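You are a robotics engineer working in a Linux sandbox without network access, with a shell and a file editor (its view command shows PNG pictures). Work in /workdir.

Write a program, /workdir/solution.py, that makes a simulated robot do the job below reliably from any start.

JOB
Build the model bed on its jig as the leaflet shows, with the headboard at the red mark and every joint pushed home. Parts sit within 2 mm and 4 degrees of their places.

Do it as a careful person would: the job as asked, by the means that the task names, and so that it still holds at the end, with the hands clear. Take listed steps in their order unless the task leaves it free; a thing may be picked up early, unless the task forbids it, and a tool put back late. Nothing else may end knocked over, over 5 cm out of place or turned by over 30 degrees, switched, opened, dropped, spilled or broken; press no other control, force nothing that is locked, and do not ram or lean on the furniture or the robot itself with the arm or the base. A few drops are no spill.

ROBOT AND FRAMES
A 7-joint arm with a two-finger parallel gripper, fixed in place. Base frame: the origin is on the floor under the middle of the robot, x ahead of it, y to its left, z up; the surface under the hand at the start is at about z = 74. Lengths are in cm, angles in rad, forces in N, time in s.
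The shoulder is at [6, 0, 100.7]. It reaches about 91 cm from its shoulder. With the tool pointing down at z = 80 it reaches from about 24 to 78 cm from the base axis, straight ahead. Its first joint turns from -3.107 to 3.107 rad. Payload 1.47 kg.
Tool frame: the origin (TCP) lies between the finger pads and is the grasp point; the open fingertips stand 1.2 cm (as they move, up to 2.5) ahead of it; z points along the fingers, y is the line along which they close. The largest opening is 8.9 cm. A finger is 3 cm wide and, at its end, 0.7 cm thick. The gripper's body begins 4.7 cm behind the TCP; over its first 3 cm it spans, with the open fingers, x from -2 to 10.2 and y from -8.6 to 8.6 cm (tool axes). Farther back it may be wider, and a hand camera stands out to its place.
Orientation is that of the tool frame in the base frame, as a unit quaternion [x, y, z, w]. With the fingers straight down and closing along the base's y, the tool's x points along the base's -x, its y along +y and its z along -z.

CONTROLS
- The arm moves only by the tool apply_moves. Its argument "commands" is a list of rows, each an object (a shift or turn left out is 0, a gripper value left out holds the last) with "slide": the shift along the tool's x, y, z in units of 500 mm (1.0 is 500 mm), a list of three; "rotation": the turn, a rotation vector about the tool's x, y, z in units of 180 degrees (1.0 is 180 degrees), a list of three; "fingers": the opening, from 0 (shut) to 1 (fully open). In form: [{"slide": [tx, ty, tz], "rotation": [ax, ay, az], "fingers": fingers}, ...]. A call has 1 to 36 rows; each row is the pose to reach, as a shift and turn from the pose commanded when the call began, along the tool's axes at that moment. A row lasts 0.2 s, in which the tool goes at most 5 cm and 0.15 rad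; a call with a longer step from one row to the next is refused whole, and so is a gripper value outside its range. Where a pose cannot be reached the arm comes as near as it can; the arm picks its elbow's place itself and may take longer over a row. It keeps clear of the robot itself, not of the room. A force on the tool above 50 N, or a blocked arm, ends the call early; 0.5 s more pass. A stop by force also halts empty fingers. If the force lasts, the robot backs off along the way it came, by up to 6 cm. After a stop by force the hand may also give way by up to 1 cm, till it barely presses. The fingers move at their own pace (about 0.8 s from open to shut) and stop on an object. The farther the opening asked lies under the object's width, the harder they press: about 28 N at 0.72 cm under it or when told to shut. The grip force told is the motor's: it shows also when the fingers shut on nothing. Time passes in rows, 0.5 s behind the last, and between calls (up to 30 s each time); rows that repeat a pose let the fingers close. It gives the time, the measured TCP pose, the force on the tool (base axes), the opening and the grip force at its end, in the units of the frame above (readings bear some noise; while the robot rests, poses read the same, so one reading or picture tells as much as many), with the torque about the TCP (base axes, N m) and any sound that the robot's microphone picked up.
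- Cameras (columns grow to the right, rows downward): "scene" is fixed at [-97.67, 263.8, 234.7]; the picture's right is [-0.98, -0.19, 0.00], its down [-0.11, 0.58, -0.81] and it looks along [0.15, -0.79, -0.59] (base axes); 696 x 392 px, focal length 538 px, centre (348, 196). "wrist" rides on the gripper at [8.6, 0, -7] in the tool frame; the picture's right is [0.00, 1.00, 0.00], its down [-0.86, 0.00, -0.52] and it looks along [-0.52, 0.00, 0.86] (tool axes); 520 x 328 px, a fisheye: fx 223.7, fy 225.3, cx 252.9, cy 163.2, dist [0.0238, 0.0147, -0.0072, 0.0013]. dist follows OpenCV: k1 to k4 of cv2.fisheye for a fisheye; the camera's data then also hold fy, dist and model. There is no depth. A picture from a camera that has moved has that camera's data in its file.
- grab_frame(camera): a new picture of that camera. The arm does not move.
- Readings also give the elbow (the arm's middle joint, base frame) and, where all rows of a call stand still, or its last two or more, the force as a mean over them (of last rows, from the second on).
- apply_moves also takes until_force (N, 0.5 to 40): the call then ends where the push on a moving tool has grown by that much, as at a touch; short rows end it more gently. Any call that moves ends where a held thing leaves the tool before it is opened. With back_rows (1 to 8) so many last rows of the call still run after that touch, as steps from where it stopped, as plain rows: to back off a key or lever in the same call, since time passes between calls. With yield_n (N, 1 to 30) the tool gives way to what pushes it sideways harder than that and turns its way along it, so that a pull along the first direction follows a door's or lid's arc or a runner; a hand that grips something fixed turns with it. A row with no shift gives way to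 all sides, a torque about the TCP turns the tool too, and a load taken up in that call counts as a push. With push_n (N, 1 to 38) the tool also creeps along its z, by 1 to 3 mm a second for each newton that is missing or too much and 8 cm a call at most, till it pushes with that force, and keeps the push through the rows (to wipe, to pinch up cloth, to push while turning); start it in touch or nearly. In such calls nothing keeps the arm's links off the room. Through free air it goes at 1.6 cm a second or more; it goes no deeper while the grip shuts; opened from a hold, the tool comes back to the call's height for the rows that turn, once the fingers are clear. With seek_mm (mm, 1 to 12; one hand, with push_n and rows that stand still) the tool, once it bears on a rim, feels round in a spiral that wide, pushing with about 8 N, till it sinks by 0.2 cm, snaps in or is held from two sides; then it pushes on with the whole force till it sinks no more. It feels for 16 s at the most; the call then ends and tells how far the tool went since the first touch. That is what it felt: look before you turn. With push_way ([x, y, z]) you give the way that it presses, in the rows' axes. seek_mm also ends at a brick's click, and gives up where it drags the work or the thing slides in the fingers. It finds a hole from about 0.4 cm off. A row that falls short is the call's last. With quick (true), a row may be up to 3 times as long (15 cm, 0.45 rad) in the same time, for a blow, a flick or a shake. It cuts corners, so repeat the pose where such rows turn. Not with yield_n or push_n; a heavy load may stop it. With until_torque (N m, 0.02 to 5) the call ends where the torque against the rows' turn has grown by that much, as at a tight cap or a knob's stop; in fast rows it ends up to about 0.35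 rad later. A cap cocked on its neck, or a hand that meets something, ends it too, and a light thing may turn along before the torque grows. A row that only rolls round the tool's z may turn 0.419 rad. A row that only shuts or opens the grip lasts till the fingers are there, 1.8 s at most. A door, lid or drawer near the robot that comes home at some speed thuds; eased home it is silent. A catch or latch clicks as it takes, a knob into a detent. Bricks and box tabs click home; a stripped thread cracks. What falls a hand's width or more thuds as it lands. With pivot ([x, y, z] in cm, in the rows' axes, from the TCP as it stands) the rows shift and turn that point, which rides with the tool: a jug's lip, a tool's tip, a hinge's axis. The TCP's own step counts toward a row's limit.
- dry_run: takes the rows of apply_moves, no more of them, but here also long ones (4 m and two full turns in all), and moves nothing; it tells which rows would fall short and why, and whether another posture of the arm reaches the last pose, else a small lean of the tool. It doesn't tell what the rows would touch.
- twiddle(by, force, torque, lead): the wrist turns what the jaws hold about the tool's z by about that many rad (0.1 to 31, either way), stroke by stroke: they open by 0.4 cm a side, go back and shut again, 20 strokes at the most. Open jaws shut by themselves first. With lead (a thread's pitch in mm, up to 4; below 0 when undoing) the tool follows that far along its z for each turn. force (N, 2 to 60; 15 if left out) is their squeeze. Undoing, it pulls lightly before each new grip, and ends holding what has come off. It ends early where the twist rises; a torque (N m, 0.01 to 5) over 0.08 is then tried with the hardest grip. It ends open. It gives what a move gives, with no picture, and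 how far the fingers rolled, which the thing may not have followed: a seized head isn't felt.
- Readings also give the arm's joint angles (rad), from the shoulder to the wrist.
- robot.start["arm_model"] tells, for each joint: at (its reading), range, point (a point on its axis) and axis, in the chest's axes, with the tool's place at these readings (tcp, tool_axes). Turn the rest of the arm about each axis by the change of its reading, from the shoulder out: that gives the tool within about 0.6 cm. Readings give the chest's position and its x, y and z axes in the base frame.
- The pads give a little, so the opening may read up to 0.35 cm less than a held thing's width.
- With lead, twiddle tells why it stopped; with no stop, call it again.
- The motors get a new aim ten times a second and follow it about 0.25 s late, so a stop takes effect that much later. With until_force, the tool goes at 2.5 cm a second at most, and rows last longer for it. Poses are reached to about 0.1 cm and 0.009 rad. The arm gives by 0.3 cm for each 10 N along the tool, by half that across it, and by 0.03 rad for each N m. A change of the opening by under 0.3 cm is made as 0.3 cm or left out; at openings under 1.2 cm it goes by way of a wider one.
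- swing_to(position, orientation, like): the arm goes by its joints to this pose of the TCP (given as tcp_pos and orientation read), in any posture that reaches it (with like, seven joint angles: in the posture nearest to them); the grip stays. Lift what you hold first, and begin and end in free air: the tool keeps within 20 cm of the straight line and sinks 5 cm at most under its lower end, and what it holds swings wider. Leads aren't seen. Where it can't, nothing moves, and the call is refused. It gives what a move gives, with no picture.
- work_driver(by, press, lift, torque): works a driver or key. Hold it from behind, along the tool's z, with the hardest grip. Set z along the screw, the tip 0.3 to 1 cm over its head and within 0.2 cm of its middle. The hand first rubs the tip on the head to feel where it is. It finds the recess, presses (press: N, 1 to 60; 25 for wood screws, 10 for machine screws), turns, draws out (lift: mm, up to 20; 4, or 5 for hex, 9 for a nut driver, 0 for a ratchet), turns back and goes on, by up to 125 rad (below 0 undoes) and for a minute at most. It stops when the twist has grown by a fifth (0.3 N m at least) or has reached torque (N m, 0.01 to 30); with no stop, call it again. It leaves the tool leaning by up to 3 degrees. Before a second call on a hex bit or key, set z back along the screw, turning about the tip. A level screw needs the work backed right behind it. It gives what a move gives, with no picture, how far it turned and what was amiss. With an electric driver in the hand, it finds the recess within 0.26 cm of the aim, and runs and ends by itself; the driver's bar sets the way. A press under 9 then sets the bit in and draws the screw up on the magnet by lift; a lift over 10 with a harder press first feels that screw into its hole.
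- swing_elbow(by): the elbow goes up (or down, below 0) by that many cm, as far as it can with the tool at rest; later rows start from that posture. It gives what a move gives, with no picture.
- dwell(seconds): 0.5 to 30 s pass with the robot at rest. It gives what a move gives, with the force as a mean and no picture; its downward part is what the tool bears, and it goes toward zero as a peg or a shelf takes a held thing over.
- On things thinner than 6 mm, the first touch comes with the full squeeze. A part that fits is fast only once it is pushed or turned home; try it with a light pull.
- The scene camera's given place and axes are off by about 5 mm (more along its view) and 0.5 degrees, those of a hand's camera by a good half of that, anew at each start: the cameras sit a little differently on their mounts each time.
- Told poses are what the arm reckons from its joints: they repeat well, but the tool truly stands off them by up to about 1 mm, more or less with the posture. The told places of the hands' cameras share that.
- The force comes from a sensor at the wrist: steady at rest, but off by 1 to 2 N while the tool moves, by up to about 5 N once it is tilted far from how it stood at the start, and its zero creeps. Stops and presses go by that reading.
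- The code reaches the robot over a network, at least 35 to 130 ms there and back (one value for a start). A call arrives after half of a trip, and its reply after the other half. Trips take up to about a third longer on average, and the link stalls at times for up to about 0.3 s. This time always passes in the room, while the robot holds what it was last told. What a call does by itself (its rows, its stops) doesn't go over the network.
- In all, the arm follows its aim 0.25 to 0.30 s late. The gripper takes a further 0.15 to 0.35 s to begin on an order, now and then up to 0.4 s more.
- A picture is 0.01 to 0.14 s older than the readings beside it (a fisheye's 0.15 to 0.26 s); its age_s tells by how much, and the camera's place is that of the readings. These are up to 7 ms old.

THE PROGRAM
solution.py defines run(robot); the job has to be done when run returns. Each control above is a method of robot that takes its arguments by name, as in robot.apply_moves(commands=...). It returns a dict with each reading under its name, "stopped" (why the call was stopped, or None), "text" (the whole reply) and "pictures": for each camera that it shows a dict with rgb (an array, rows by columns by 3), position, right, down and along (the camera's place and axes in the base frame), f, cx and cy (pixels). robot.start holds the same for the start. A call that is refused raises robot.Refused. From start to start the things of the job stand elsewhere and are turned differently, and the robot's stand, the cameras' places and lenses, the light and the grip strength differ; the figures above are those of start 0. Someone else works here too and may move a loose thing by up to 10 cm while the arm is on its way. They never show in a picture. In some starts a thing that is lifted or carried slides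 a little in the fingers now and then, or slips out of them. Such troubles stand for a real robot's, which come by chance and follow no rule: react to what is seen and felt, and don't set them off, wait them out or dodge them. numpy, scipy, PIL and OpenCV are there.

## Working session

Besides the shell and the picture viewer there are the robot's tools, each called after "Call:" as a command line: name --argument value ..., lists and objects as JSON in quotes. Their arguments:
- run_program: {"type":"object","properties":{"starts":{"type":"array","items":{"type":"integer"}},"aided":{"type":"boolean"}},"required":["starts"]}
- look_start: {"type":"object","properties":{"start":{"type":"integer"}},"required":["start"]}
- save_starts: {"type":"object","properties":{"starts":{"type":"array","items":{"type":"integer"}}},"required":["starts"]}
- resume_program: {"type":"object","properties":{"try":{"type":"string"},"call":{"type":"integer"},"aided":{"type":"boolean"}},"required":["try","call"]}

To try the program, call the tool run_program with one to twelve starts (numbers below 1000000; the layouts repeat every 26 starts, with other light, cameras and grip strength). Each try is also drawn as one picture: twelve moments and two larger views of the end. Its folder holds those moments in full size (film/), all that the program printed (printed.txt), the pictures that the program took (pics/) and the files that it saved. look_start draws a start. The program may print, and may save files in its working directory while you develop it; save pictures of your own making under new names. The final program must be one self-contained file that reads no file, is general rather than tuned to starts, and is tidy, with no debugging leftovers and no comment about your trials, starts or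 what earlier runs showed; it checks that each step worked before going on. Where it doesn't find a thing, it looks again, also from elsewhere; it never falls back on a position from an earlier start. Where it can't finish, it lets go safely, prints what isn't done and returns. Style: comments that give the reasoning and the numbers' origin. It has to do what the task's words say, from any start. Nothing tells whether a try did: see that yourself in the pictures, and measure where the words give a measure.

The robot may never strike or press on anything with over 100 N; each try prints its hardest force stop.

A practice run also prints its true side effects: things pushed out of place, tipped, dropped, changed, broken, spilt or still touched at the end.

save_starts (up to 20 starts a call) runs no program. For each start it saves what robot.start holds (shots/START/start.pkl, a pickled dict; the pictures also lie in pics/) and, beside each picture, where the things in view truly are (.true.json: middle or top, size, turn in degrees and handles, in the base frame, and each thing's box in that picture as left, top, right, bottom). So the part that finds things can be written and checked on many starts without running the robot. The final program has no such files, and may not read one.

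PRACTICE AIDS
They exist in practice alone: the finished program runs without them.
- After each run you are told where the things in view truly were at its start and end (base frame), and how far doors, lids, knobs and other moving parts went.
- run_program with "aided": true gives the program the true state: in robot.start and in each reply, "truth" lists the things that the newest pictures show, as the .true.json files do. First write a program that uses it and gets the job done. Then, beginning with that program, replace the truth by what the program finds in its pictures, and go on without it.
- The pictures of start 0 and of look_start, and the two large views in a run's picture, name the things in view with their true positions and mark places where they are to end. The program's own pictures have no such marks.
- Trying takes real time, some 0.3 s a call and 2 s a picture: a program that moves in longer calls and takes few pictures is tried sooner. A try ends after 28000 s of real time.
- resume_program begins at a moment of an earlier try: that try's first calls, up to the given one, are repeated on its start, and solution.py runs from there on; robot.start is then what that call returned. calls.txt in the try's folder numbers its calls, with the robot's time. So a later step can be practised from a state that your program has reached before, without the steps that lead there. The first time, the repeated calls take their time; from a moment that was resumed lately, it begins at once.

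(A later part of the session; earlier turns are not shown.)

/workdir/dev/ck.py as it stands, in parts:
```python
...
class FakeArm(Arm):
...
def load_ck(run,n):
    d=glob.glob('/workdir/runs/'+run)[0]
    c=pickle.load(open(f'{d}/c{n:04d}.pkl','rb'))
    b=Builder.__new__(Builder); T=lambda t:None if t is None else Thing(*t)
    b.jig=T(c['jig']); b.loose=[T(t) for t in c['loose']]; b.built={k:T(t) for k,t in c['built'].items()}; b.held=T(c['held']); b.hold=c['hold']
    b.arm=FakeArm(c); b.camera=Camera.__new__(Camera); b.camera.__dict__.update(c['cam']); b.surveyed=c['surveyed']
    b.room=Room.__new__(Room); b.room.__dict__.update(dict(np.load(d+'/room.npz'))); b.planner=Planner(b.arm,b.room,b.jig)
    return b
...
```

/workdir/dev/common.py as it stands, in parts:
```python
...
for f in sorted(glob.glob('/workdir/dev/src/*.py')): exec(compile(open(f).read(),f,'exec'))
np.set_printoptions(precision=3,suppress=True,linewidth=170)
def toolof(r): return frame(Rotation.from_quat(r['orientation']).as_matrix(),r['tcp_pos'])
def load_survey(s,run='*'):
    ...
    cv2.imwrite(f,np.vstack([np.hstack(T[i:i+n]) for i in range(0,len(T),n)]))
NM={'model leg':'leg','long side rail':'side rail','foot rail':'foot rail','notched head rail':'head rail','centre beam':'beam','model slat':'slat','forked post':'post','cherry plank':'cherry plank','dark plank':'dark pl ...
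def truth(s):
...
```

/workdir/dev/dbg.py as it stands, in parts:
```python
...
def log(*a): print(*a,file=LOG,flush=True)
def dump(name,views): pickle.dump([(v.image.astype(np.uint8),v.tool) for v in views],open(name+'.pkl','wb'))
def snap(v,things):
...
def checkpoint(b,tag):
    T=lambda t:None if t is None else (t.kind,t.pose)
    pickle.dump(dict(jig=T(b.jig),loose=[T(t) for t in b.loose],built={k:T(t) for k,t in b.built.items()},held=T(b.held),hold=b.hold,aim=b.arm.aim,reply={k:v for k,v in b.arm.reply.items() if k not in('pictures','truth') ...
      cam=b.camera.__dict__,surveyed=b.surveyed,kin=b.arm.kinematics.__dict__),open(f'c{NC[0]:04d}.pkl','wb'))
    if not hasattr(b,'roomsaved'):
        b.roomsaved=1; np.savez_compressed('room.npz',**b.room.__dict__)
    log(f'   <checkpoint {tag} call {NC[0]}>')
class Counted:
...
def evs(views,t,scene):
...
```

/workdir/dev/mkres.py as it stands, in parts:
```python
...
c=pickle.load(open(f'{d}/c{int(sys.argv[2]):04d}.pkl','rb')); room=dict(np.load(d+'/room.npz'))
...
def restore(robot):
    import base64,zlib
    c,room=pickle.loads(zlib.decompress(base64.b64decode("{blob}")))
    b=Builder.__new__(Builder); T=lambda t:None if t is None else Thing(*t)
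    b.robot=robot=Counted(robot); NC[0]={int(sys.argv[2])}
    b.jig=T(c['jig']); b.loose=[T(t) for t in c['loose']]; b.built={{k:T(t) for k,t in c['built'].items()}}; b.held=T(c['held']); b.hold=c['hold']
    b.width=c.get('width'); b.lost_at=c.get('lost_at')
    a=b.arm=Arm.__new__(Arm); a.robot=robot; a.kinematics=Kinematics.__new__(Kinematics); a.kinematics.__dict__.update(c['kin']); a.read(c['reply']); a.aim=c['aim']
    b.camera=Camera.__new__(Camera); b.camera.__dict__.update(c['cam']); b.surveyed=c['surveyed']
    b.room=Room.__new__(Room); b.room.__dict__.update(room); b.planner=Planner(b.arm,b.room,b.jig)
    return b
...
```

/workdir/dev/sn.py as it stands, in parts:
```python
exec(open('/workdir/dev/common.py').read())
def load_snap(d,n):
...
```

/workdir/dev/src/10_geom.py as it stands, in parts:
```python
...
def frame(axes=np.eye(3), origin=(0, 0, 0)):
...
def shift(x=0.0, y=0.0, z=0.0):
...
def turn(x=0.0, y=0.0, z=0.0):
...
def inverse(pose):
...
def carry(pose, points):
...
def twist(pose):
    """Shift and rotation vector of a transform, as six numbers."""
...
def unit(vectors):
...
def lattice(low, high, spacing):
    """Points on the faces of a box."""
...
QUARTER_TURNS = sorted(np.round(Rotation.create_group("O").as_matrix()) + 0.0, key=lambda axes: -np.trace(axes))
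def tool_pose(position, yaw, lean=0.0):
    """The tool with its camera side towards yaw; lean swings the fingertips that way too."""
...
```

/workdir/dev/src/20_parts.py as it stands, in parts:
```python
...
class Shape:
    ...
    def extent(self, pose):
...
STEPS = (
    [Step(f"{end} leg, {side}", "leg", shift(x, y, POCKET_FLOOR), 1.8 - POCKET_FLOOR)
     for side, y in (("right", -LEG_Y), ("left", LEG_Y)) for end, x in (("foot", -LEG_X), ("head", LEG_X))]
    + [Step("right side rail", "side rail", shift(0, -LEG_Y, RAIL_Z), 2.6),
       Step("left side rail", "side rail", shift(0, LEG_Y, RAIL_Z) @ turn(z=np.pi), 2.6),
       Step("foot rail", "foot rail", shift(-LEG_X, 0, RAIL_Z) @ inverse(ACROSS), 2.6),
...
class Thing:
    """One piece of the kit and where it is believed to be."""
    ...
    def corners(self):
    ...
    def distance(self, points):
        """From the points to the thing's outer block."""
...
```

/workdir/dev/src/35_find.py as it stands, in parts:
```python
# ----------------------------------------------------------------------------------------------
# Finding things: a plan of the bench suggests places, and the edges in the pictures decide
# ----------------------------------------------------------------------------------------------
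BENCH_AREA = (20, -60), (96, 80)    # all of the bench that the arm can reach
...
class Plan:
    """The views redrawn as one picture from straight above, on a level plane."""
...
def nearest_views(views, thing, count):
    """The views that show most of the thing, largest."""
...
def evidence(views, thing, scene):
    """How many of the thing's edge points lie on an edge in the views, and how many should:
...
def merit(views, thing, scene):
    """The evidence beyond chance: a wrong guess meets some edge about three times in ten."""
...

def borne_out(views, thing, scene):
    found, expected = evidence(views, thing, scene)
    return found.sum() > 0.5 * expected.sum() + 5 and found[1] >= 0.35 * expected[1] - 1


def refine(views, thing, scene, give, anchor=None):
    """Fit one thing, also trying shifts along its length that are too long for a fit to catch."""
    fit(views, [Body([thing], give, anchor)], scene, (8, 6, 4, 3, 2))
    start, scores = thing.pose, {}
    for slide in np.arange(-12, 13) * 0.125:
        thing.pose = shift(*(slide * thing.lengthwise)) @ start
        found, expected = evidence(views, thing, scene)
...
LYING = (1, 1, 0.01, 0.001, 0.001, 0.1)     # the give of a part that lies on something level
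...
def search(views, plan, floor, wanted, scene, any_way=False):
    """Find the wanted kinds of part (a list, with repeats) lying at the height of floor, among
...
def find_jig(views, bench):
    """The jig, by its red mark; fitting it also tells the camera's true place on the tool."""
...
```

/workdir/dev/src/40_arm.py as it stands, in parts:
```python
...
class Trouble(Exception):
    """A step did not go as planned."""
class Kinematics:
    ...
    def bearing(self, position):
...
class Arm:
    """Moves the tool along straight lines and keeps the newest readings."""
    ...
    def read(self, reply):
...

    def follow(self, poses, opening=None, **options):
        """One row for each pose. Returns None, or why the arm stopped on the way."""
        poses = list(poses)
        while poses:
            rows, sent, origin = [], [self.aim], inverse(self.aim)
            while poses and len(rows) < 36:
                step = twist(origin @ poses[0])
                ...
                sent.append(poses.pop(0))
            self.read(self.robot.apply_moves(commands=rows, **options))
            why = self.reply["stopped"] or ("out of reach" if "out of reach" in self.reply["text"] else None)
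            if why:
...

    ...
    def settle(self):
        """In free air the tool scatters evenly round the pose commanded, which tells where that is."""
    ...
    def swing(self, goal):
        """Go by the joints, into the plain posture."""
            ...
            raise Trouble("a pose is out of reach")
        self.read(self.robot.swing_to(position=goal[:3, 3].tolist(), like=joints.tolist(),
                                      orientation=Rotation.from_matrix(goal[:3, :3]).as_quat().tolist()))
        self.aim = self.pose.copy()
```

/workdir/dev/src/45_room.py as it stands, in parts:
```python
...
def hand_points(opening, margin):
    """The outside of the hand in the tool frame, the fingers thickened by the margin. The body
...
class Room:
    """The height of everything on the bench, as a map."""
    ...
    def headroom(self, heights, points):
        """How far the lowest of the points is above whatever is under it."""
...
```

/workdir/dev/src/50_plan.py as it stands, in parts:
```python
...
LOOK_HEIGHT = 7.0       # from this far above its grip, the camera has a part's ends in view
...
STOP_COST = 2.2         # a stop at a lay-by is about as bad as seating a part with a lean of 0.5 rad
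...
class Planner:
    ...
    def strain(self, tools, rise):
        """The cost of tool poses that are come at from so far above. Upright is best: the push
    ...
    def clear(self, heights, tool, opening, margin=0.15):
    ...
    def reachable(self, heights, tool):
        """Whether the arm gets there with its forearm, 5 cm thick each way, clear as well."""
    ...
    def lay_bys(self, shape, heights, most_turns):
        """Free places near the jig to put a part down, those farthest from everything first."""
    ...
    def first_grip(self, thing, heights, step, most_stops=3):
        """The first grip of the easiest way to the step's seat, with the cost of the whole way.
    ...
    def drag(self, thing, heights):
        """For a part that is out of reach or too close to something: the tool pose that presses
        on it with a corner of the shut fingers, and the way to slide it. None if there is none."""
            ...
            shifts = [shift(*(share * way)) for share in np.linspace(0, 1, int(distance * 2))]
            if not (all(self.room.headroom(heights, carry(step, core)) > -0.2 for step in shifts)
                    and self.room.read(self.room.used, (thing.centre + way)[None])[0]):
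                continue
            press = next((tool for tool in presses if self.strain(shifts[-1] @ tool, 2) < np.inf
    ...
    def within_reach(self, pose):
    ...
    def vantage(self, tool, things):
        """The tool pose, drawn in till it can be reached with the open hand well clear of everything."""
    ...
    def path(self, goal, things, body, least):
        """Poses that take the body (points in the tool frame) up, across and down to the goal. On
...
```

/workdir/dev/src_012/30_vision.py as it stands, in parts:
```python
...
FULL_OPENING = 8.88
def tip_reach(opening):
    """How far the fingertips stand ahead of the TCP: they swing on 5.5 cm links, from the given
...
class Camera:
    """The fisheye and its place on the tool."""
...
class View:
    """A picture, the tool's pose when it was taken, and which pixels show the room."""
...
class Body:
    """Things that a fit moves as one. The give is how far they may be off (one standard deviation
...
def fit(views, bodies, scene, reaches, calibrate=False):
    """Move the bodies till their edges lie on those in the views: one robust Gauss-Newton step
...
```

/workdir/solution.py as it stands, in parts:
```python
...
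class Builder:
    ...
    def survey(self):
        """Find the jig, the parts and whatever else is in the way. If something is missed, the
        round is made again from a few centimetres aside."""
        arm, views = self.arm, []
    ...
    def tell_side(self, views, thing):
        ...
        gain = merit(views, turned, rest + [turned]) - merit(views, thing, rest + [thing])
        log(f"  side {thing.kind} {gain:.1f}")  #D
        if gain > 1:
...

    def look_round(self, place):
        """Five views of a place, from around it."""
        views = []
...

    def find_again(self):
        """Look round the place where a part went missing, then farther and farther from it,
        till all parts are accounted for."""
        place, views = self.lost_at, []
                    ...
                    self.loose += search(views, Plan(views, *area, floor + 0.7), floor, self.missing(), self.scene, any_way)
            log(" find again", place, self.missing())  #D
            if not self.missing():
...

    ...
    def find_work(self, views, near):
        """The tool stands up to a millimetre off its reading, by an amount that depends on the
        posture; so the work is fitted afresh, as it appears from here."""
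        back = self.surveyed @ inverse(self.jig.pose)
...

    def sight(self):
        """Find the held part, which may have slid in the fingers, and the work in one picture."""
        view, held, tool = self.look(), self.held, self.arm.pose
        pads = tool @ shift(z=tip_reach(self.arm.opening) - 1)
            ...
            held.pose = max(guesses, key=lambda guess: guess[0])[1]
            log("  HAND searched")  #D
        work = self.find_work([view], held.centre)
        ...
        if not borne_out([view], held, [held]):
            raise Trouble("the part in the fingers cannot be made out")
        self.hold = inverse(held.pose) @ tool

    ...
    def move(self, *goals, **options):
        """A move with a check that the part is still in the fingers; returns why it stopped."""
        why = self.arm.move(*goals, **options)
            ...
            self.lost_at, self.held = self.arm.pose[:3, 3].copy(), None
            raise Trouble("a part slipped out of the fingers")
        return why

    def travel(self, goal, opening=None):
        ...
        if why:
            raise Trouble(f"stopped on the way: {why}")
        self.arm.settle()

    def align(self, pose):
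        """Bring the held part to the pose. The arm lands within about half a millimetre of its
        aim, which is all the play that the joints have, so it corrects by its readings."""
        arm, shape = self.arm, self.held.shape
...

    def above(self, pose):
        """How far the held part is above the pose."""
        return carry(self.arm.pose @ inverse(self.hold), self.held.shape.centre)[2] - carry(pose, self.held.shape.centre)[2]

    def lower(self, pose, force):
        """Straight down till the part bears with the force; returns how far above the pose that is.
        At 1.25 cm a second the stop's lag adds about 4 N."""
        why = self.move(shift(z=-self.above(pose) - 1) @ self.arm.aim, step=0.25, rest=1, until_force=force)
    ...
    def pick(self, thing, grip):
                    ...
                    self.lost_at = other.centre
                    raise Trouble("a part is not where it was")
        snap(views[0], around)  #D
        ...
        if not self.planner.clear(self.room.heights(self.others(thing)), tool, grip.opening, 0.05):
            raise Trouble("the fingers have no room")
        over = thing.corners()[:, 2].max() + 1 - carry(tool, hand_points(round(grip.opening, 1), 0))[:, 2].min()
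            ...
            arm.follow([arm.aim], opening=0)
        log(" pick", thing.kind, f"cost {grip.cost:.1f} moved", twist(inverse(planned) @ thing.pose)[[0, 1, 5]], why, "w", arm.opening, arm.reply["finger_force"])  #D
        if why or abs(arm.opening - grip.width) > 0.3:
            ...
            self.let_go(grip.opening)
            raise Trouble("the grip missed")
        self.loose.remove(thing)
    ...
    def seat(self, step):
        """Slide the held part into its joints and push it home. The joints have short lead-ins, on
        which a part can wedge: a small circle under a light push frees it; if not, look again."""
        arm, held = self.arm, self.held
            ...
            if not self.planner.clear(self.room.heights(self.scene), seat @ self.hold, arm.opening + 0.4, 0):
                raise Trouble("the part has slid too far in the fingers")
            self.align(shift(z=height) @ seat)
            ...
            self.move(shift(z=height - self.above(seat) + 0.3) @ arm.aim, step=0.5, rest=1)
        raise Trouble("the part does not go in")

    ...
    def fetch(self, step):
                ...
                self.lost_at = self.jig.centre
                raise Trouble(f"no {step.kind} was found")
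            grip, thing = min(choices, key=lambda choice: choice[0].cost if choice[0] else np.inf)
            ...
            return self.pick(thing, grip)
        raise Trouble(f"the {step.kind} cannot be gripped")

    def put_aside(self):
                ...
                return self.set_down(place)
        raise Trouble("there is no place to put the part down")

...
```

```bash
cd /workdir && python3 - <<'EOF'
def sub(f,a,b,n=1):
    s=open(f).read(); assert s.count(a)>=1,(f,a); open(f,'w').write(s.replace(a,b) if n==0 else s.replace(a,b,n))
f='/workdir/dev/src/50_plan.py'
sub(f,'''            if not (all(self.room.headroom(heights, carry(step, core)) > -0.2 for step in shifts)
                    and self.room.read(self.room.used, (thing.centre + way)[None])[0]):
                continue''','''            on_bench = self.room.read(self.room.used, thing.centre[None] + way) or way @ (self.jig.centre - thing.centre) > 0
            if not (on_bench and all(self.room.headroom(heights, carry(step, core)) > -0.2 for step in shifts)):
                continue''')
f='/workdir/dev/src/35_find.py'
sub(f,'''def borne_out(views, thing, scene):
    found, expected = evidence(views, thing, scene)
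    return found.sum() > 0.5 * expected.sum() + 5 and found[1] >= 0.35 * expected[1] - 1
''','''def borne_out(views, thing, scene):
    """A right pose meets 70 to 95 in a hundred of its edges, fewer of the short ones across."""
    found, expected = evidence(views, thing, scene)
    return found.sum() > 0.5 * expected.sum() + 5 and found[1] >= 0.35 * expected[1] - 1


def gone(views, thing, scene):
    """Whether the views show the thing's place well, and no more of its edges than chance would."""
    found, expected = evidence(views, thing, scene)
    return expected.sum() > 100 and found.sum() < 0.38 * expected.sum()
''')
f='/workdir/dev/src/40_arm.py'
sub(f,'''            self.read(self.robot.apply_moves(commands=rows, **options))
''','''            self.call("apply_moves", commands=rows, **options)
''')
sub(f,'''    def follow(self''','''    def call(self, control, **arguments):
        try:
            self.read(getattr(self.robot, control)(**arguments))
        except self.robot.Refused as refusal:
            raise Trouble(f"the robot refused a move: {refusal}") from refusal

    def follow(self''')
sub(f,'''        self.read(self.robot.swing_to(position=goal[:3, 3].tolist(), like=joints.tolist(),
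                                      orientation=Rotation.from_matrix(goal[:3, :3]).as_quat().tolist()))
''','''        self.call("swing_to", position=goal[:3, 3].tolist(), like=joints.tolist(),
                  orientation=Rotation.from_matrix(goal[:3, :3]).as_quat().tolist())
''')
EOF
cat > dev/src/60_build.py <<'EOF'
# ----------------------------------------------------------------------------------------------
# Building
# ----------------------------------------------------------------------------------------------

# Camera places 28 cm over the bench, with the hand's yaw and lean: three overlapping rows over
# all that the arm can reach, then two views with the hand turned, which show up the mount's error.
SURVEY = [(40, -30, -0.4, 0.25), (40, -8, 0, 0.2), (40, 14, 0, 0.2), (38, 36, 0.2, 0.25), (36, 58, 0.5, 0.25),
          (54, 60, 0.4, 0.5), (53, 42, 0.2, 0.4), (54, 24, 0, 0.35), (54, 2, 0, 0.35), (54, -22, -0.2, 0.4),
          (62, -42, -0.4, 0.55), (71, -24, -0.2, 0.5), (71, -4, 0, 0.5), (70, 16, 0, 0.5), (67, 38, 0.2, 0.55),
          (54, 26, 1.7, 0), (54, 2, -1.4, 0)]
BENCH_HEIGHT = 74.0
HOME = 0.14         # a seated part reads up to 0.07 cm high, one caught in a lead-in 0.17 cm and more
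TOLERANCE = 0.2     # the job's 2 mm ...
MOST_TURN = 0.07    # ... and 4 degrees
ATTEMPTS = 12       # for one step


class Builder:
    def __init__(self, robot):
        self.robot, self.arm = robot, Arm(robot)
        self.camera = Camera(robot.start["pictures"]["wrist"], self.arm.pose)
        self.jig = self.surveyed = self.room = self.planner = None
        self.loose, self.built = [], {}     # the parts on the bench, and those seated by step
        self.held = self.hold = None        # the part in the fingers, and the tool's pose in its frame
        self.width = 0                      # of the part between the fingers
        self.lost_at = None                 # where a part was last seen that has to be looked for
        self.reseated = collections.Counter()

    @property
    def assembly(self):
        return [self.jig, *self.built.values()]

    @property
    def scene(self):
        return self.assembly + self.loose

    def others(self, thing):
        return [other for other in self.scene if other is not thing]

    def around(self, thing, reach=15):
        return [thing] + [other for other in self.others(thing) if other.distance(thing.centre) < reach]

    def missing(self):
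        known = collections.Counter(thing.kind for thing in self.scene)
        return list((collections.Counter(step.kind for step in STEPS) - known).elements())

    # ---- Looking ----

    def look(self):
        # A picture is up to 0.26 s old; the rest at the end of each move covers that.
        picture = self.robot.grab_frame(camera="wrist")["pictures"]["wrist"]
        return View(self.camera, picture["rgb"], self.arm.pose, self.arm.opening)

    def camera_at(self, x, y, z, yaw, lean):
        tool = tool_pose((0, 0, 0), yaw, lean)
        return shift(*((x, y, z) - carry(tool, self.camera.mount[:3, 3]))) @ tool

    def survey(self):
        """Find the jig, the parts and whatever else is in the way. If something is missed, the
        round is made again from a few centimetres aside."""
        arm, views = self.arm, []
        arm.move(shift(z=max(0, BENCH_HEIGHT + 28 - arm.pose[2, 3])) @ arm.aim, opening=FULL_OPENING)
        arm.swing(tool_pose((44, np.clip(arm.pose[1, 3], -15, 15), BENCH_HEIGHT + 30), 0, 0.2))
        for aside in (0, -7, 7):
            for x, y, yaw, lean in SURVEY:
                arm.move(self.camera_at(x - abs(aside) / 2, y + aside, BENCH_HEIGHT + 28, yaw, lean), step=4.8, rest=1)
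                views.append(self.look())
            dump("survey", views)  #D
            self.jig = find_jig(views, BENCH_HEIGHT)
            if self.jig is None:
                continue
            fit(views, [Body([self.jig], (1, 1, 0.5, 0.001, 0.001, 0.1))], [self.jig],
                (12, 10, 8, 6, 5, 4, 3, 3, 2), calibrate=True)
            bench = self.jig.pose[2, 3]
            self.loose = search(views, Plan(views, *BENCH_AREA, bench + 0.9), bench,
                                [step.kind for step in STEPS], [self.jig])
            log("survey", len(self.loose))  #D
            if len(self.loose) == len(STEPS):
                break
        if self.jig is None or not self.loose or not borne_out(views, self.jig, self.scene):
            raise Trouble("the jig and the kit were not found")
        fit(views, [Body([thing], (1, 1, 0.5, 0.003, 0.003, 0.1)) for thing in self.scene], self.scene,
            (6, 5, 4, 3, 3, 2, 2, 2, 2), calibrate=True)
        for thing in self.loose:
            self.tell_side(nearest_views(views, thing, 6), thing)
        self.surveyed = self.jig.pose
        self.room = Room(Plan(views, *BENCH_AREA, self.jig.pose[2, 3]), self.jig, self.loose)
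        self.planner = Planner(arm, self.room, self.jig)
        log("survey", twist(self.jig.pose), self.camera.mount[:3, 3])  #D

    def tell_side(self, views, thing):
        """Turn a part over or end for end if its pockets show that way. Says whether it did."""
        shape, rest = thing.shape, self.around(thing)[1:]
        before, gains = merit(views, thing, rest + [thing]), []
        for axes in QUARTER_TURNS:
            flip = frame(axes, shape.centre) @ shift(*-shape.centre)
            if (shape.extent(flip) == shape.size).all() and not any(np.allclose(flip, same) for same in shape.symmetries):
                turned = Thing(thing.kind, thing.pose @ flip)
                # Turning over is the less likely, so it takes clear evidence.
                doubt = 1 if turned.pose[2, 2] > thing.pose[2, 2] - 1 else 12
                gains.append((merit(views, turned, rest + [turned]) - before - doubt, turned.pose))
        gain, pose = max(gains, key=lambda option: option[0], default=(0, None))
        if gains and gain > -6: log(f"  side {thing.kind} {gain:.1f}")  #D
        if gain > 0:
            thing.pose = pose
        return gain > 0

    def look_round(self, place):
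        """Five views of a place, from around it."""
        views = []
        for dx, dy, yaw in ((-3, -9, -0.3), (7, -6, -0.2), (7, 6, 0.2), (-3, 9, 0.3), (-9, 0, 0)):
            spot = place[:2] + (dx, dy)
            yaw += self.arm.kinematics.bearing(spot) / 2
            tool = self.camera_at(*spot, self.room.bench + 24, yaw, 0.3 if np.hypot(*spot) < 62 else 0.5)
            self.travel(self.planner.vantage(tool, self.scene), FULL_OPENING)
            views.append(self.look())
            snap(views[-1], self.scene)  #D
        return views

    def find_again(self):
        """Look round the place where a part went missing, then farther and farther from it,
        till all parts are accounted for."""
        place, views = self.lost_at, []
        for dx, dy in ((0, 0), (-12, 12), (-12, -12), (8, 16), (8, -16), (-12, 32), (-12, -32)):
            views += self.look_round(place + (dx, dy, 0))
            self.take_stock(views)
            area = place[:2] - 45, place[:2] + 45
            if self.missing():
                plan = Plan(views, *area, self.room.bench + 0.7)
                self.loose += search(views, plan, self.room.bench, self.missing(), self.scene, any_way=True)
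            log(" find again", place, self.missing())  #D
            if not self.missing():
                break
        self.lost_at = None

    def take_stock(self, views):
        """Forget the parts that are no longer where they were; a seated one that has only been
        disturbed counts as loose again. Parts that others rest on cannot have moved by themselves."""
        self.find_work(views, self.jig.centre)
        for thing in list(self.loose):
            near, around = nearest_views(views, thing, 4), self.around(thing)
            if evidence(near, thing, around)[1].sum() > 150 and not borne_out(near, thing, around):
                before = thing.pose
                refine(near, thing, around, LYING)
                if not borne_out(near, thing, around):
                    thing.pose = before
                    if gone(near, thing, around) or thing.distance(views[0].pose[:3, 3]) < 28:
                        log("  FORGET", thing.kind, thing.centre, evs(near, thing, around))  #D
                        self.loose.remove(thing)
        for name, thing in list(self.built.items()):
            later = [other for other in self.built.values() if other.pose[2, 3] > thing.pose[2, 3] + 0.1
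                     or (other.kind[-4:] == "rail" and other.kind != thing.kind == "side rail")]
            if any(thing.distance(carry(other.pose, other.shape.points)).min() < 0.1 for other in later):
                continue
            near = nearest_views(views, thing, 5)
            if evidence(near, thing, self.scene)[1].sum() > 150 and self.reseated[name] < 3:
                seen, right = self.measure(near, thing)
                if not right:
                    log("  UNSEATED", name)  #D
                    self.reseated[name] += 1
                    del self.built[name]
                    self.loose += [seen] * bool(seen)

    def measure(self, views, thing):
        """A seated part as it is seen (None if it is not), and whether that is within the tolerance."""
        seen = Thing(thing.kind, thing.pose)
        scene = self.others(thing) + [seen]
        refine(views, seen, scene, (0.2, 0.2, 0.15, 0.02, 0.02, 0.02))
        off, turned = seen.centre - thing.centre, np.linalg.norm(twist(inverse(thing.pose) @ seen.pose)[3:])
        log(f"  measure {thing.kind} {len(views)}", off, f"{turned:.3f}", evs(views, seen, scene))  #D
        if not borne_out(views, seen, scene):
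            return None, False
        # It cannot be lower than its seat, and one end can be high without the middle showing it.
        lift = (seen.corners() - thing.corners())[:, 2].max()
        return seen, np.hypot(*off[:2]) < TOLERANCE and lift < TOLERANCE and turned < MOST_TURN

    def find_work(self, views, near):
        """The tool stands up to a millimetre off its reading, by an amount that depends on the
        posture; so the work is fitted afresh, as it appears from here."""
        back = self.surveyed @ inverse(self.jig.pose)
        for thing in self.assembly:
            thing.pose = back @ thing.pose
        body = Body(self.assembly, (0.15, 0.15, 0.1, 0.002, 0.002, 0.004), shift(*near))
        fit(views, [body], self.scene + [self.held] * bool(self.held), (6, 4, 3, 2, 2, 2))
        return body.moved  #D

    def sight(self):
        """Find the held part, which may have slid in the fingers, and the work in one picture.
        Says whether the part was made out."""
        view, held, tool = self.look(), self.held, self.arm.pose
        pads = tool @ shift(z=tip_reach(self.arm.opening) - 1)
        expected, give = tool @ inverse(self.hold), (0.5, 0.08, 0.4, 0.01, 0.08, 0.005)
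        held.pose = expected
        refine([view], held, [held], give, pads)
        if not borne_out([view], held, [held]):
            guesses = []
            for tilt, sink in itertools.product(np.arange(-5, 6) * 0.12, (0, 0.6, 1.2)):
                guess = Thing(held.kind, shift(z=-sink) @ pads @ turn(y=tilt) @ inverse(pads) @ expected)
                refine([view], guess, [guess], give, pads)
                guesses.append((merit([view], guess, [guess]), guess.pose))
            held.pose = max(guesses, key=lambda guess: guess[0])[1]
            log("  HAND searched")  #D
        work = self.find_work([view], held.centre)
        snap(view, self.assembly + [held])  #D
        log("  hand", twist(inverse(pads) @ held.pose @ inverse(expected) @ pads), "work", work[:3], evs([view], held, [held]))  #D
        if not borne_out([view], held, [held]):
            return False
        self.hold = inverse(held.pose) @ tool
        return True

    # ---- Moving ----

    def move(self, *goals, **options):
        """A move with a check that the part is still in the fingers; returns why it stopped."""
        why = self.arm.move(*goals, **options)
        if self.held and abs(self.arm.opening - self.width) > 0.4:
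            log("  DROP", self.held.kind, why, self.arm.opening, self.arm.pose[:3, 3], self.arm.reply["clock"])  #D
            self.lost_at, self.held = carry(self.arm.pose @ inverse(self.hold), self.held.shape.centre), None
            # What fell may lie anywhere below, so the hand goes straight up before anything else.
            self.arm.move(self.planner.within_reach(shift(z=LOOK_HEIGHT) @ self.arm.aim), step=2, opening=self.width + 0.7)
            raise Trouble("a part slipped out of the fingers")
        return why

    def travel(self, goal, opening=None):
        arm = self.arm
        body = hand_points(round(max(arm.opening, opening or 0), 1), 0)
        if self.held:
            shape = self.held.shape
            body = np.vstack([body, carry(inverse(self.hold), lattice(shape.low, shape.high, 1))])
        # Loose parts may have been moved, so the way leads above the tallest of them throughout.
        least = max([self.room.bench] + [thing.corners()[:, 2].max() for thing in self.loose])
        why = self.move(*self.planner.path(goal, self.scene, body, least), step=4.8, rest=1, opening=opening)
        if why:
            log("  TRAVEL", why, arm.pose[:3, 3], arm.joints)  #D
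            # The elbow may have wandered to where a joint's limit is in the way: start afresh from high up.
            high = self.planner.within_reach(shift(z=self.room.bench + 32 - arm.aim[2, 3]) @ arm.aim)
            self.move(shift(z=2) @ arm.aim, high, step=2)
            if why == "out of reach":
                arm.swing(self.planner.within_reach(shift(z=high[2, 3] - goal[2, 3]) @ goal))
                why = self.move(*self.planner.path(goal, self.scene, body, least), step=3, rest=1, opening=opening)
        if why:
            raise Trouble(f"stopped on the way: {why}")
        arm.settle()

    def align(self, pose):
        """Bring the held part to the pose. The arm lands within about half a millimetre of its
        aim, which is all the play that the joints have, so it corrects by its readings."""
        arm, shape = self.arm, self.held.shape
        foot = corners(shape.low, shape.high)[::2]
        for _ in range(4):
            now = arm.pose @ inverse(self.hold)
            miss = np.abs(carry(inverse(pose) @ now, foot) - foot).max(0)
            if miss[:2].max() < 0.06 and miss[2] < 0.2:
                break
            self.move(pose @ inverse(now) @ arm.aim, step=1, rest=1)
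        log("  align", _, twist(inverse(pose) @ arm.pose @ inverse(self.hold)))  #D

    def above(self, pose):
        """How far the held part is above the pose."""
        centre = self.held.shape.centre
        return carry(self.arm.pose @ inverse(self.hold), centre)[2] - carry(pose, centre)[2]

    def lower(self, pose, force):
        """Straight down till the part bears with the force; returns how far above the pose that is.
        At 1.25 cm a second the stop's lag adds about 4 N."""
        why = self.move(shift(z=-self.above(pose) - 1) @ self.arm.aim, step=0.25, rest=1, until_force=force)
        log("  lower", why and why[:18], twist(inverse(pose) @ self.arm.pose @ inverse(self.hold)), self.arm.force)  #D
        return self.above(pose)

    # ---- Handling ----

    def look_closely(self, thing):
        """From just above a loose part: see that it and its neighbours lie as believed."""
        views, around = [self.look()], self.around(thing)
        for other in around:
            if other in self.loose and (other is thing or evidence(views, other, around)[1].sum() > 100):
                before = other.pose
                refine(views, other, around, (0.3, 0.3, 0.05, 0.004, 0.004, 0.03))
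                if other is thing or not borne_out(views, other, around):  #D
                    log("  see", other.kind, other is thing, evs(views, other, around))  #D
                if not borne_out(views, other, around):
                    other.pose = before
                    if other is thing or gone(views, other, around):
                        snap(views[0], around)  #D
                        self.lose(other)
                        raise Trouble("a part is not where it was")
        snap(views[0], around)  #D
        if self.tell_side(views, thing):
            raise Trouble("a part lies the other way round")

    def lose(self, thing):
        self.lost_at = thing.centre
        self.loose.remove(thing)

    def pick(self, thing, grip):
        arm, planned = self.arm, thing.pose
        self.travel(shift(z=LOOK_HEIGHT) @ grip.part @ grip.hold, grip.opening)
        self.look_closely(thing)
        part = thing.pose @ inverse(planned) @ grip.part
        tool = part @ grip.hold
        if not self.planner.clear(self.room.heights(self.others(thing)), tool, grip.opening, 0.05):
            raise Trouble("the fingers have no room")
        over = thing.corners()[:, 2].max() + 1 - carry(tool, hand_points(round(grip.opening, 1), 0))[:, 2].min()
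        why = (arm.move(shift(z=min(over, LOOK_HEIGHT)) @ tool, step=3)
               or arm.move(tool, step=0.4, rest=1, until_force=5))
        if why:
            thing.blocked_grips.append(tool)
        else:
            arm.follow([arm.aim], opening=0)
        log(" pick", thing.kind, f"cost {grip.cost:.1f} tilt {np.arccos(-tool[2, 2].clip(-1, 1)):.2f} moved", twist(inverse(planned) @ thing.pose)[[0, 1, 5]], why and why[:60], "w", arm.opening, arm.reply["finger_force"], arm.pose[:3, 3] - tool[:3, 3])  #D
        self.loose.remove(thing)
        self.held, self.hold, self.width = thing, inverse(part) @ arm.pose, grip.width
        thing.pose = part
        # Someone may have moved it even while the hand came down.
        if why or abs(arm.opening - grip.width) > 0.3 or not self.sight():
            thing.pose, self.lost_at = part, thing.centre
            self.loose.append(thing)
            self.let_go(grip.opening)
            raise Trouble("the grip missed")

    def let_go(self, opening):
        self.held = None
        self.arm.follow([self.arm.aim], opening=opening)
        self.arm.move(self.planner.within_reach(shift(z=LOOK_HEIGHT) @ self.arm.aim), step=2, rest=1)

    def drag(self, thing, tool, way):
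        """Slide a part over the bench under a fingertip. Pressing 0.15 cm past the touch gives
        about 3 N, and the part lags some 0.3 cm behind the hand."""
        arm = self.arm
        self.travel(self.planner.within_reach(shift(z=LOOK_HEIGHT) @ tool), 0)
        arm.move(shift(z=2) @ tool, shift(z=0.8) @ tool, step=2)
        touched = arm.move(shift(z=-0.7) @ tool, step=0.25, rest=1, until_force=4)
        log(" drag", thing.kind, way, touched and touched[:20], arm.pose[:3, 3] - tool[:3, 3])  #D
        if touched:
            pressed = shift(z=-0.15) @ arm.aim
            arm.move(pressed, rest=1)
            arm.move(shift(*(way + 0.3 * unit(way))) @ pressed, step=0.5, rest=1, until_force=15)
        self.lose(thing)
        arm.move(self.planner.within_reach(shift(z=LOOK_HEIGHT) @ arm.aim), step=2)
        self.find_again()

    def set_down(self, place):
        held = self.held
        self.travel(shift(z=2) @ place @ self.hold)
        if not self.sight():
            self.lost_at = place[:3, 3]
        self.move(shift(z=0.5) @ place @ self.hold, step=1, rest=1, until_force=6)
        if abs(self.lower(place, 3)) > 0.5:
            self.lost_at = place[:3, 3]
        held.pose, held.blocked_grips = place, []
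        self.loose.append(held)
        self.let_go(self.width + 1)

    def put_aside(self):
        """Put the held part down on a free place, upright if the grip allows it."""
        shape, heights = self.held.shape, self.room.heights(self.scene)
        for turns in range(3):
            places = [(self.planner.strain(place @ symmetry @ self.hold, 2), place @ symmetry)
                      for place in self.planner.lay_bys(shape, heights, turns)[:32] for symmetry in shape.symmetries]
            for cost, place in sorted(places, key=lambda option: round(min(option[0], 99))):
                tool = place @ self.hold
                if cost < np.inf and self.planner.clear(heights, tool, self.width + 1) and self.planner.reachable(heights, tool):
                    return self.set_down(place)
        raise Trouble("there is no place to put the part down")

    def fetch(self, step):
        """Take a part for the step, in a grip that can seat it; by way of lay-bys if need be."""
        for _ in range(6):
            things = [thing for thing in self.loose if thing.kind == step.kind]
            if not things:
                self.lost_at = self.jig.centre
                raise Trouble(f"no {step.kind} was found")
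            # One that has fallen onto something is in the way, so it comes first.
            things = [thing for thing in things if thing.centre[2] - np.ptp(thing.corners()[:, 2]) / 2 > self.room.bench + 0.5
                      or np.abs(thing.pose[2, :3]).max() < 0.999] or things
            heights = {thing: self.room.heights(self.others(thing)) for thing in things}
            for most_stops in range(4):
                ways = [(self.planner.first_grip(thing, heights[thing], step, most_stops), thing) for thing in things]
                grip, thing = min(ways, key=lambda way: way[0].cost if way[0] else np.inf)
                if grip and grip.cost < STOP_COST * (most_stops + 1):
                    break
            if grip is None:
                drags = ((thing, self.planner.drag(thing, heights[thing])) for thing in things)
                thing, drag = next((option for option in drags if option[1]), (None, None))
                if drag is None:
                    break
                self.drag(thing, *drag)
                continue
            self.pick(thing, grip)
            if grip.goal is None:
                return
            self.set_down(grip.goal)
            if self.lost_at is not None:
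                self.find_again()
        raise Trouble(f"the {step.kind} cannot be gripped")

    def seat(self, step):
        """Slide the held part into its joints and push it home. The joints have short lead-ins, on
        which a part can wedge: a small circle under a light push frees it; if not, look again."""
        arm, held = self.arm, self.held
        self.travel(shift(z=step.entry + 1.2) @ self.jig.pose @ step.seat @ self.hold)
        height = step.entry + 0.3
        for attempt, radius in enumerate((0.1, 0.12, 0.18, 0.25)):
            if not self.sight():
                raise Trouble("the part in the fingers cannot be made out")
            seat = self.jig.pose @ step.seat
            if not (self.planner.clear(self.room.heights(self.scene), seat @ self.hold, arm.opening + 0.4, 0)
                    and self.planner.strain(seat @ self.hold, height) < np.inf):
                raise Trouble("the part has slid too far in the fingers")
            self.align(shift(z=height) @ seat)
            checkpoint(self, "hover")  #D
            left = self.lower(seat, 7)
            for _ in range(2):      # cross rails and posts have two lead-ins, one below the other
                if left > HOME:
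                    centre = shift(z=-0.35) @ arm.aim
                    self.move(*(shift(radius * np.cos(a), radius * np.sin(a)) @ centre
                                for a in np.arange(9) * np.pi / 4), centre)
                    log("  WIGGLE", self.above(seat), arm.force)  #D
                    if self.above(seat) > max(left - 0.15, HOME):
                        break
                    left = self.lower(seat, 7)
            # One picture tells a part's depth in the fingers only to about 0.3 cm; so one that stops
            # that little short for the second time is let go of, and the check decides.
            if left < (0.35 if attempt else HOME):
                self.let_go(self.width + 0.7)
                held.pose = seat
                self.built[step.name] = held
                return left < HOME
            height = min(left + 0.6, step.entry + 0.3)
            self.move(shift(z=height - self.above(seat) + 0.3) @ arm.aim, step=0.5, rest=1)
        raise Trouble("the part does not go in")

    def check(self, step, felt_home):
        """With the hand lifted, the part has to show where it belongs. In doubt, look from all round."""
        views, thing = [self.look()], self.built[step.name]
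        self.find_work(views, thing.centre)
        snap(views[0], self.assembly)  #D
        if not (self.measure(views, thing)[1] and felt_home):
            self.take_stock(self.look_round(thing.centre))
            if step.name not in self.built:
                self.lost_at = thing.centre if self.missing() else None
                raise Trouble("the part does not sit right")

    def build(self):
        """Always the first step of the leaflet that is not done, till none is left and all looks right."""
        troubles = collections.Counter()
        while True:
            step = next((step for step in STEPS if step.name not in self.built), None)
            name = step.name if step else "last look"
            log(name, self.arm.reply["clock"]); checkpoint(self, "step")  #D
            try:
                if self.held:
                    self.put_aside()
                elif self.lost_at is not None:
                    self.find_again()
                elif step:
                    self.fetch(step)
                    self.check(step, self.seat(step))
                else:
                    self.take_stock(self.look_round(self.jig.centre))
                    if len(self.built) == len(STEPS):
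                        return
            except Trouble as trouble:
                log(" TROUBLE", trouble)  #D
                print(f"{name}: {trouble}")
                troubles[name] += 1
                if troubles[name] == ATTEMPTS:
                    return

    def withdraw(self):
        """Leave nothing in the fingers, and the hand high above the bench."""
        arm = self.arm
        if self.held:
            try:
                self.put_aside()
            except Trouble:
                arm.move(shift(z=self.room.bench - arm.aim[2, 3]) @ arm.aim, step=0.4, until_force=3)
                self.let_go(self.width + 1)
        if self.planner:
            arm.move(self.planner.within_reach(shift(z=max(0, self.room.bench + 28 - arm.aim[2, 3])) @ arm.aim))


EOF
cat > dev/src/70_run.py <<'EOF'
def run(robot):
    robot = Counted(robot)  #D
    builder = Builder(robot)
    for stage in ((builder.survey, builder.build), (builder.withdraw,)):
        try:
            for action in stage:
                action()
        except Trouble as trouble:
            print(f"Stopped: {trouble}")
    undone = [step.name for step in STEPS if step.name not in builder.built]
    print("Not done: " + ", ".join(undone) if undone else "The bed is built.")
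EOF
python3 - <<'EOF'
f='/workdir/dev/dbg.py'; s=open(f).read()
s=s.replace("hold=b.hold,aim","hold=b.hold,width=b.width,lost_at=b.lost_at,aim"); open(f,'w').write(s)
f='/workdir/dev/mkres.py'; s=open(f).read()
s=s.replace("b.width=c.get('width');","b.reseated=collections.Counter(); b.width=c.get('width');"); open(f,'w').write(s)
f='/workdir/dev/ck.py'; s=open(f).read()
s=s.replace("    b.arm=FakeArm(c);","    b.reseated=collections.Counter(); b.width=c.get('width'); b.lost_at=c.get('lost_at')\n    b.arm=FakeArm(c);"); open(f,'w').write(s)
f='/workdir/dev/common.py'; s=open(f).read()
s=s.replace("np.set_printoptions","log=print; snap=checkpoint=dump=lambda *a:None\ndef evs(views,t,scene):\n    f,e=evidence(views,t,scene); return f'ev {f[0]:.0f}/{e[0]:.0f} {f[1]:.0f}/{e[1]:.0f}'\nnp.set_printoptions",1); open(f,'w').write(s)
EOF
cat > dev/t.tmp.py <<'EOF'
exec(open('/workdir/dev/ck.py').read()); exec(open('/workdir/dev/sn.py').read().split("if __name__")[0])
b=load_ck('012_start11',334); d='/workdir/runs/012_start11'
cap=b.loose.pop(); cap.pose=b.jig.pose@STEPS[-1].seat; b.built['cap']=cap
V=[load_snap(d,n)[0] for n in range(67,72)]
for v in V: v.camera=b.camera
t=time.time(); b.take_stock(V); print(len(b.built),time.time()-t)
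for n,th in b.built.items(): print(n,end=''); b.measure(V,th)
# side telling on surveys
for s in (1,4,5,8,10,11):
    b=load_ck(f'012_start{s}',37); cam,V=load_survey(s,'012')
    for th in b.loose: b.tell_side(nearest_views(V,th,6),th)
EOF
python3 dev/t.tmp.py
```

```text
  measure slat 5 [ 0.01  -0.034 -0.035] 0.019 ev 527/577 41/50
  measure slat 5 [-0.015 -0.025 -0.042] 0.009 ev 632/691 41/58
  measure slat 5 [-0.054 -0.014 -0.044] 0.004 ev 640/712 47/62
  measure slat 5 [-0.037  0.042 -0.054] 0.005 ev 529/619 49/60
  measure slat 5 [ 0.013  0.032 -0.05 ] 0.030 ev 503/548 38/42
  measure cap 5 [-0.018  0.068 -0.051] 0.006 ev 293/334 34/47
20 2.278503179550171
foot leg, right  measure leg 5 [-0.041  0.039 -0.002] 0.024 ev 86/152 99/144
head leg, right  measure leg 5 [-0.089 -0.003 -0.014] 0.006 ev 50/92 48/76
foot leg, left  measure leg 5 [ 0.017 -0.005 -0.091] 0.017 ev 110/180 119/174
head leg, left  measure leg 5 [ 0.002  0.037 -0.133] 0.018 ev 72/123 52/73
right side rail  measure side rail 5 [ 0.026 -0.016  0.008] 0.036 ev 463/589 84/164
left side rail  measure side rail 5 [-0.015  0.005 -0.068] 0.007 ev 658/828 125/208
foot rail  measure foot rail 5 [ 0.014 -0.056 -0.047] 0.007 ev 557/721 93/131
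head rail  measure head rail 5 [ 0.012  0.095 -0.136] 0.004 ev 244/333 108/155
centre beam  measure beam 5 [ 0.038 -0.024 -0.032] 0.020 ev 422/536 25/27
slat 1  measure slat 5 [ 0.01  -0.034 -0.035] 0.019 ev 527/577 41/50
slat 2  measure slat 5 [-0.015 -0.025 -0.042] 0.009 ev 632/691 41/58
slat 3  measure slat 5 [-0.054 -0.014 -0.044] 0.004 ev 640/712 47/62
slat 4  measure slat 5 [-0.037  0.042 -0.054] 0.005 ev 529/619 49/60
slat 5  measure slat 5 [ 0.013  0.032 -0.05 ] 0.030 ev 503/548 38/42
right post  measure post 5 [0.014 0.011 0.518] 0.011 ev 183/234 24/32
left post  measure post 5 [ 0.016  0.078 -0.019] 0.002 ev 165/227 23/29
plank 1  measure cherry plank 5 [ 0.041  0.069 -0.007] 0.006 ev 172/216 57/80
plank 2  measure dark plank 5 [ 0.044  0.082 -0.053] 0.002 ev 68/69 48/61
plank 3  measure cherry plank 5 [ 0.001  0.073 -0.039] 0.022 ev 26/26 24/30
cap  measure cap 5 [-0.018  0.068 -0.051] 0.006 ev 293/334 34/47
```

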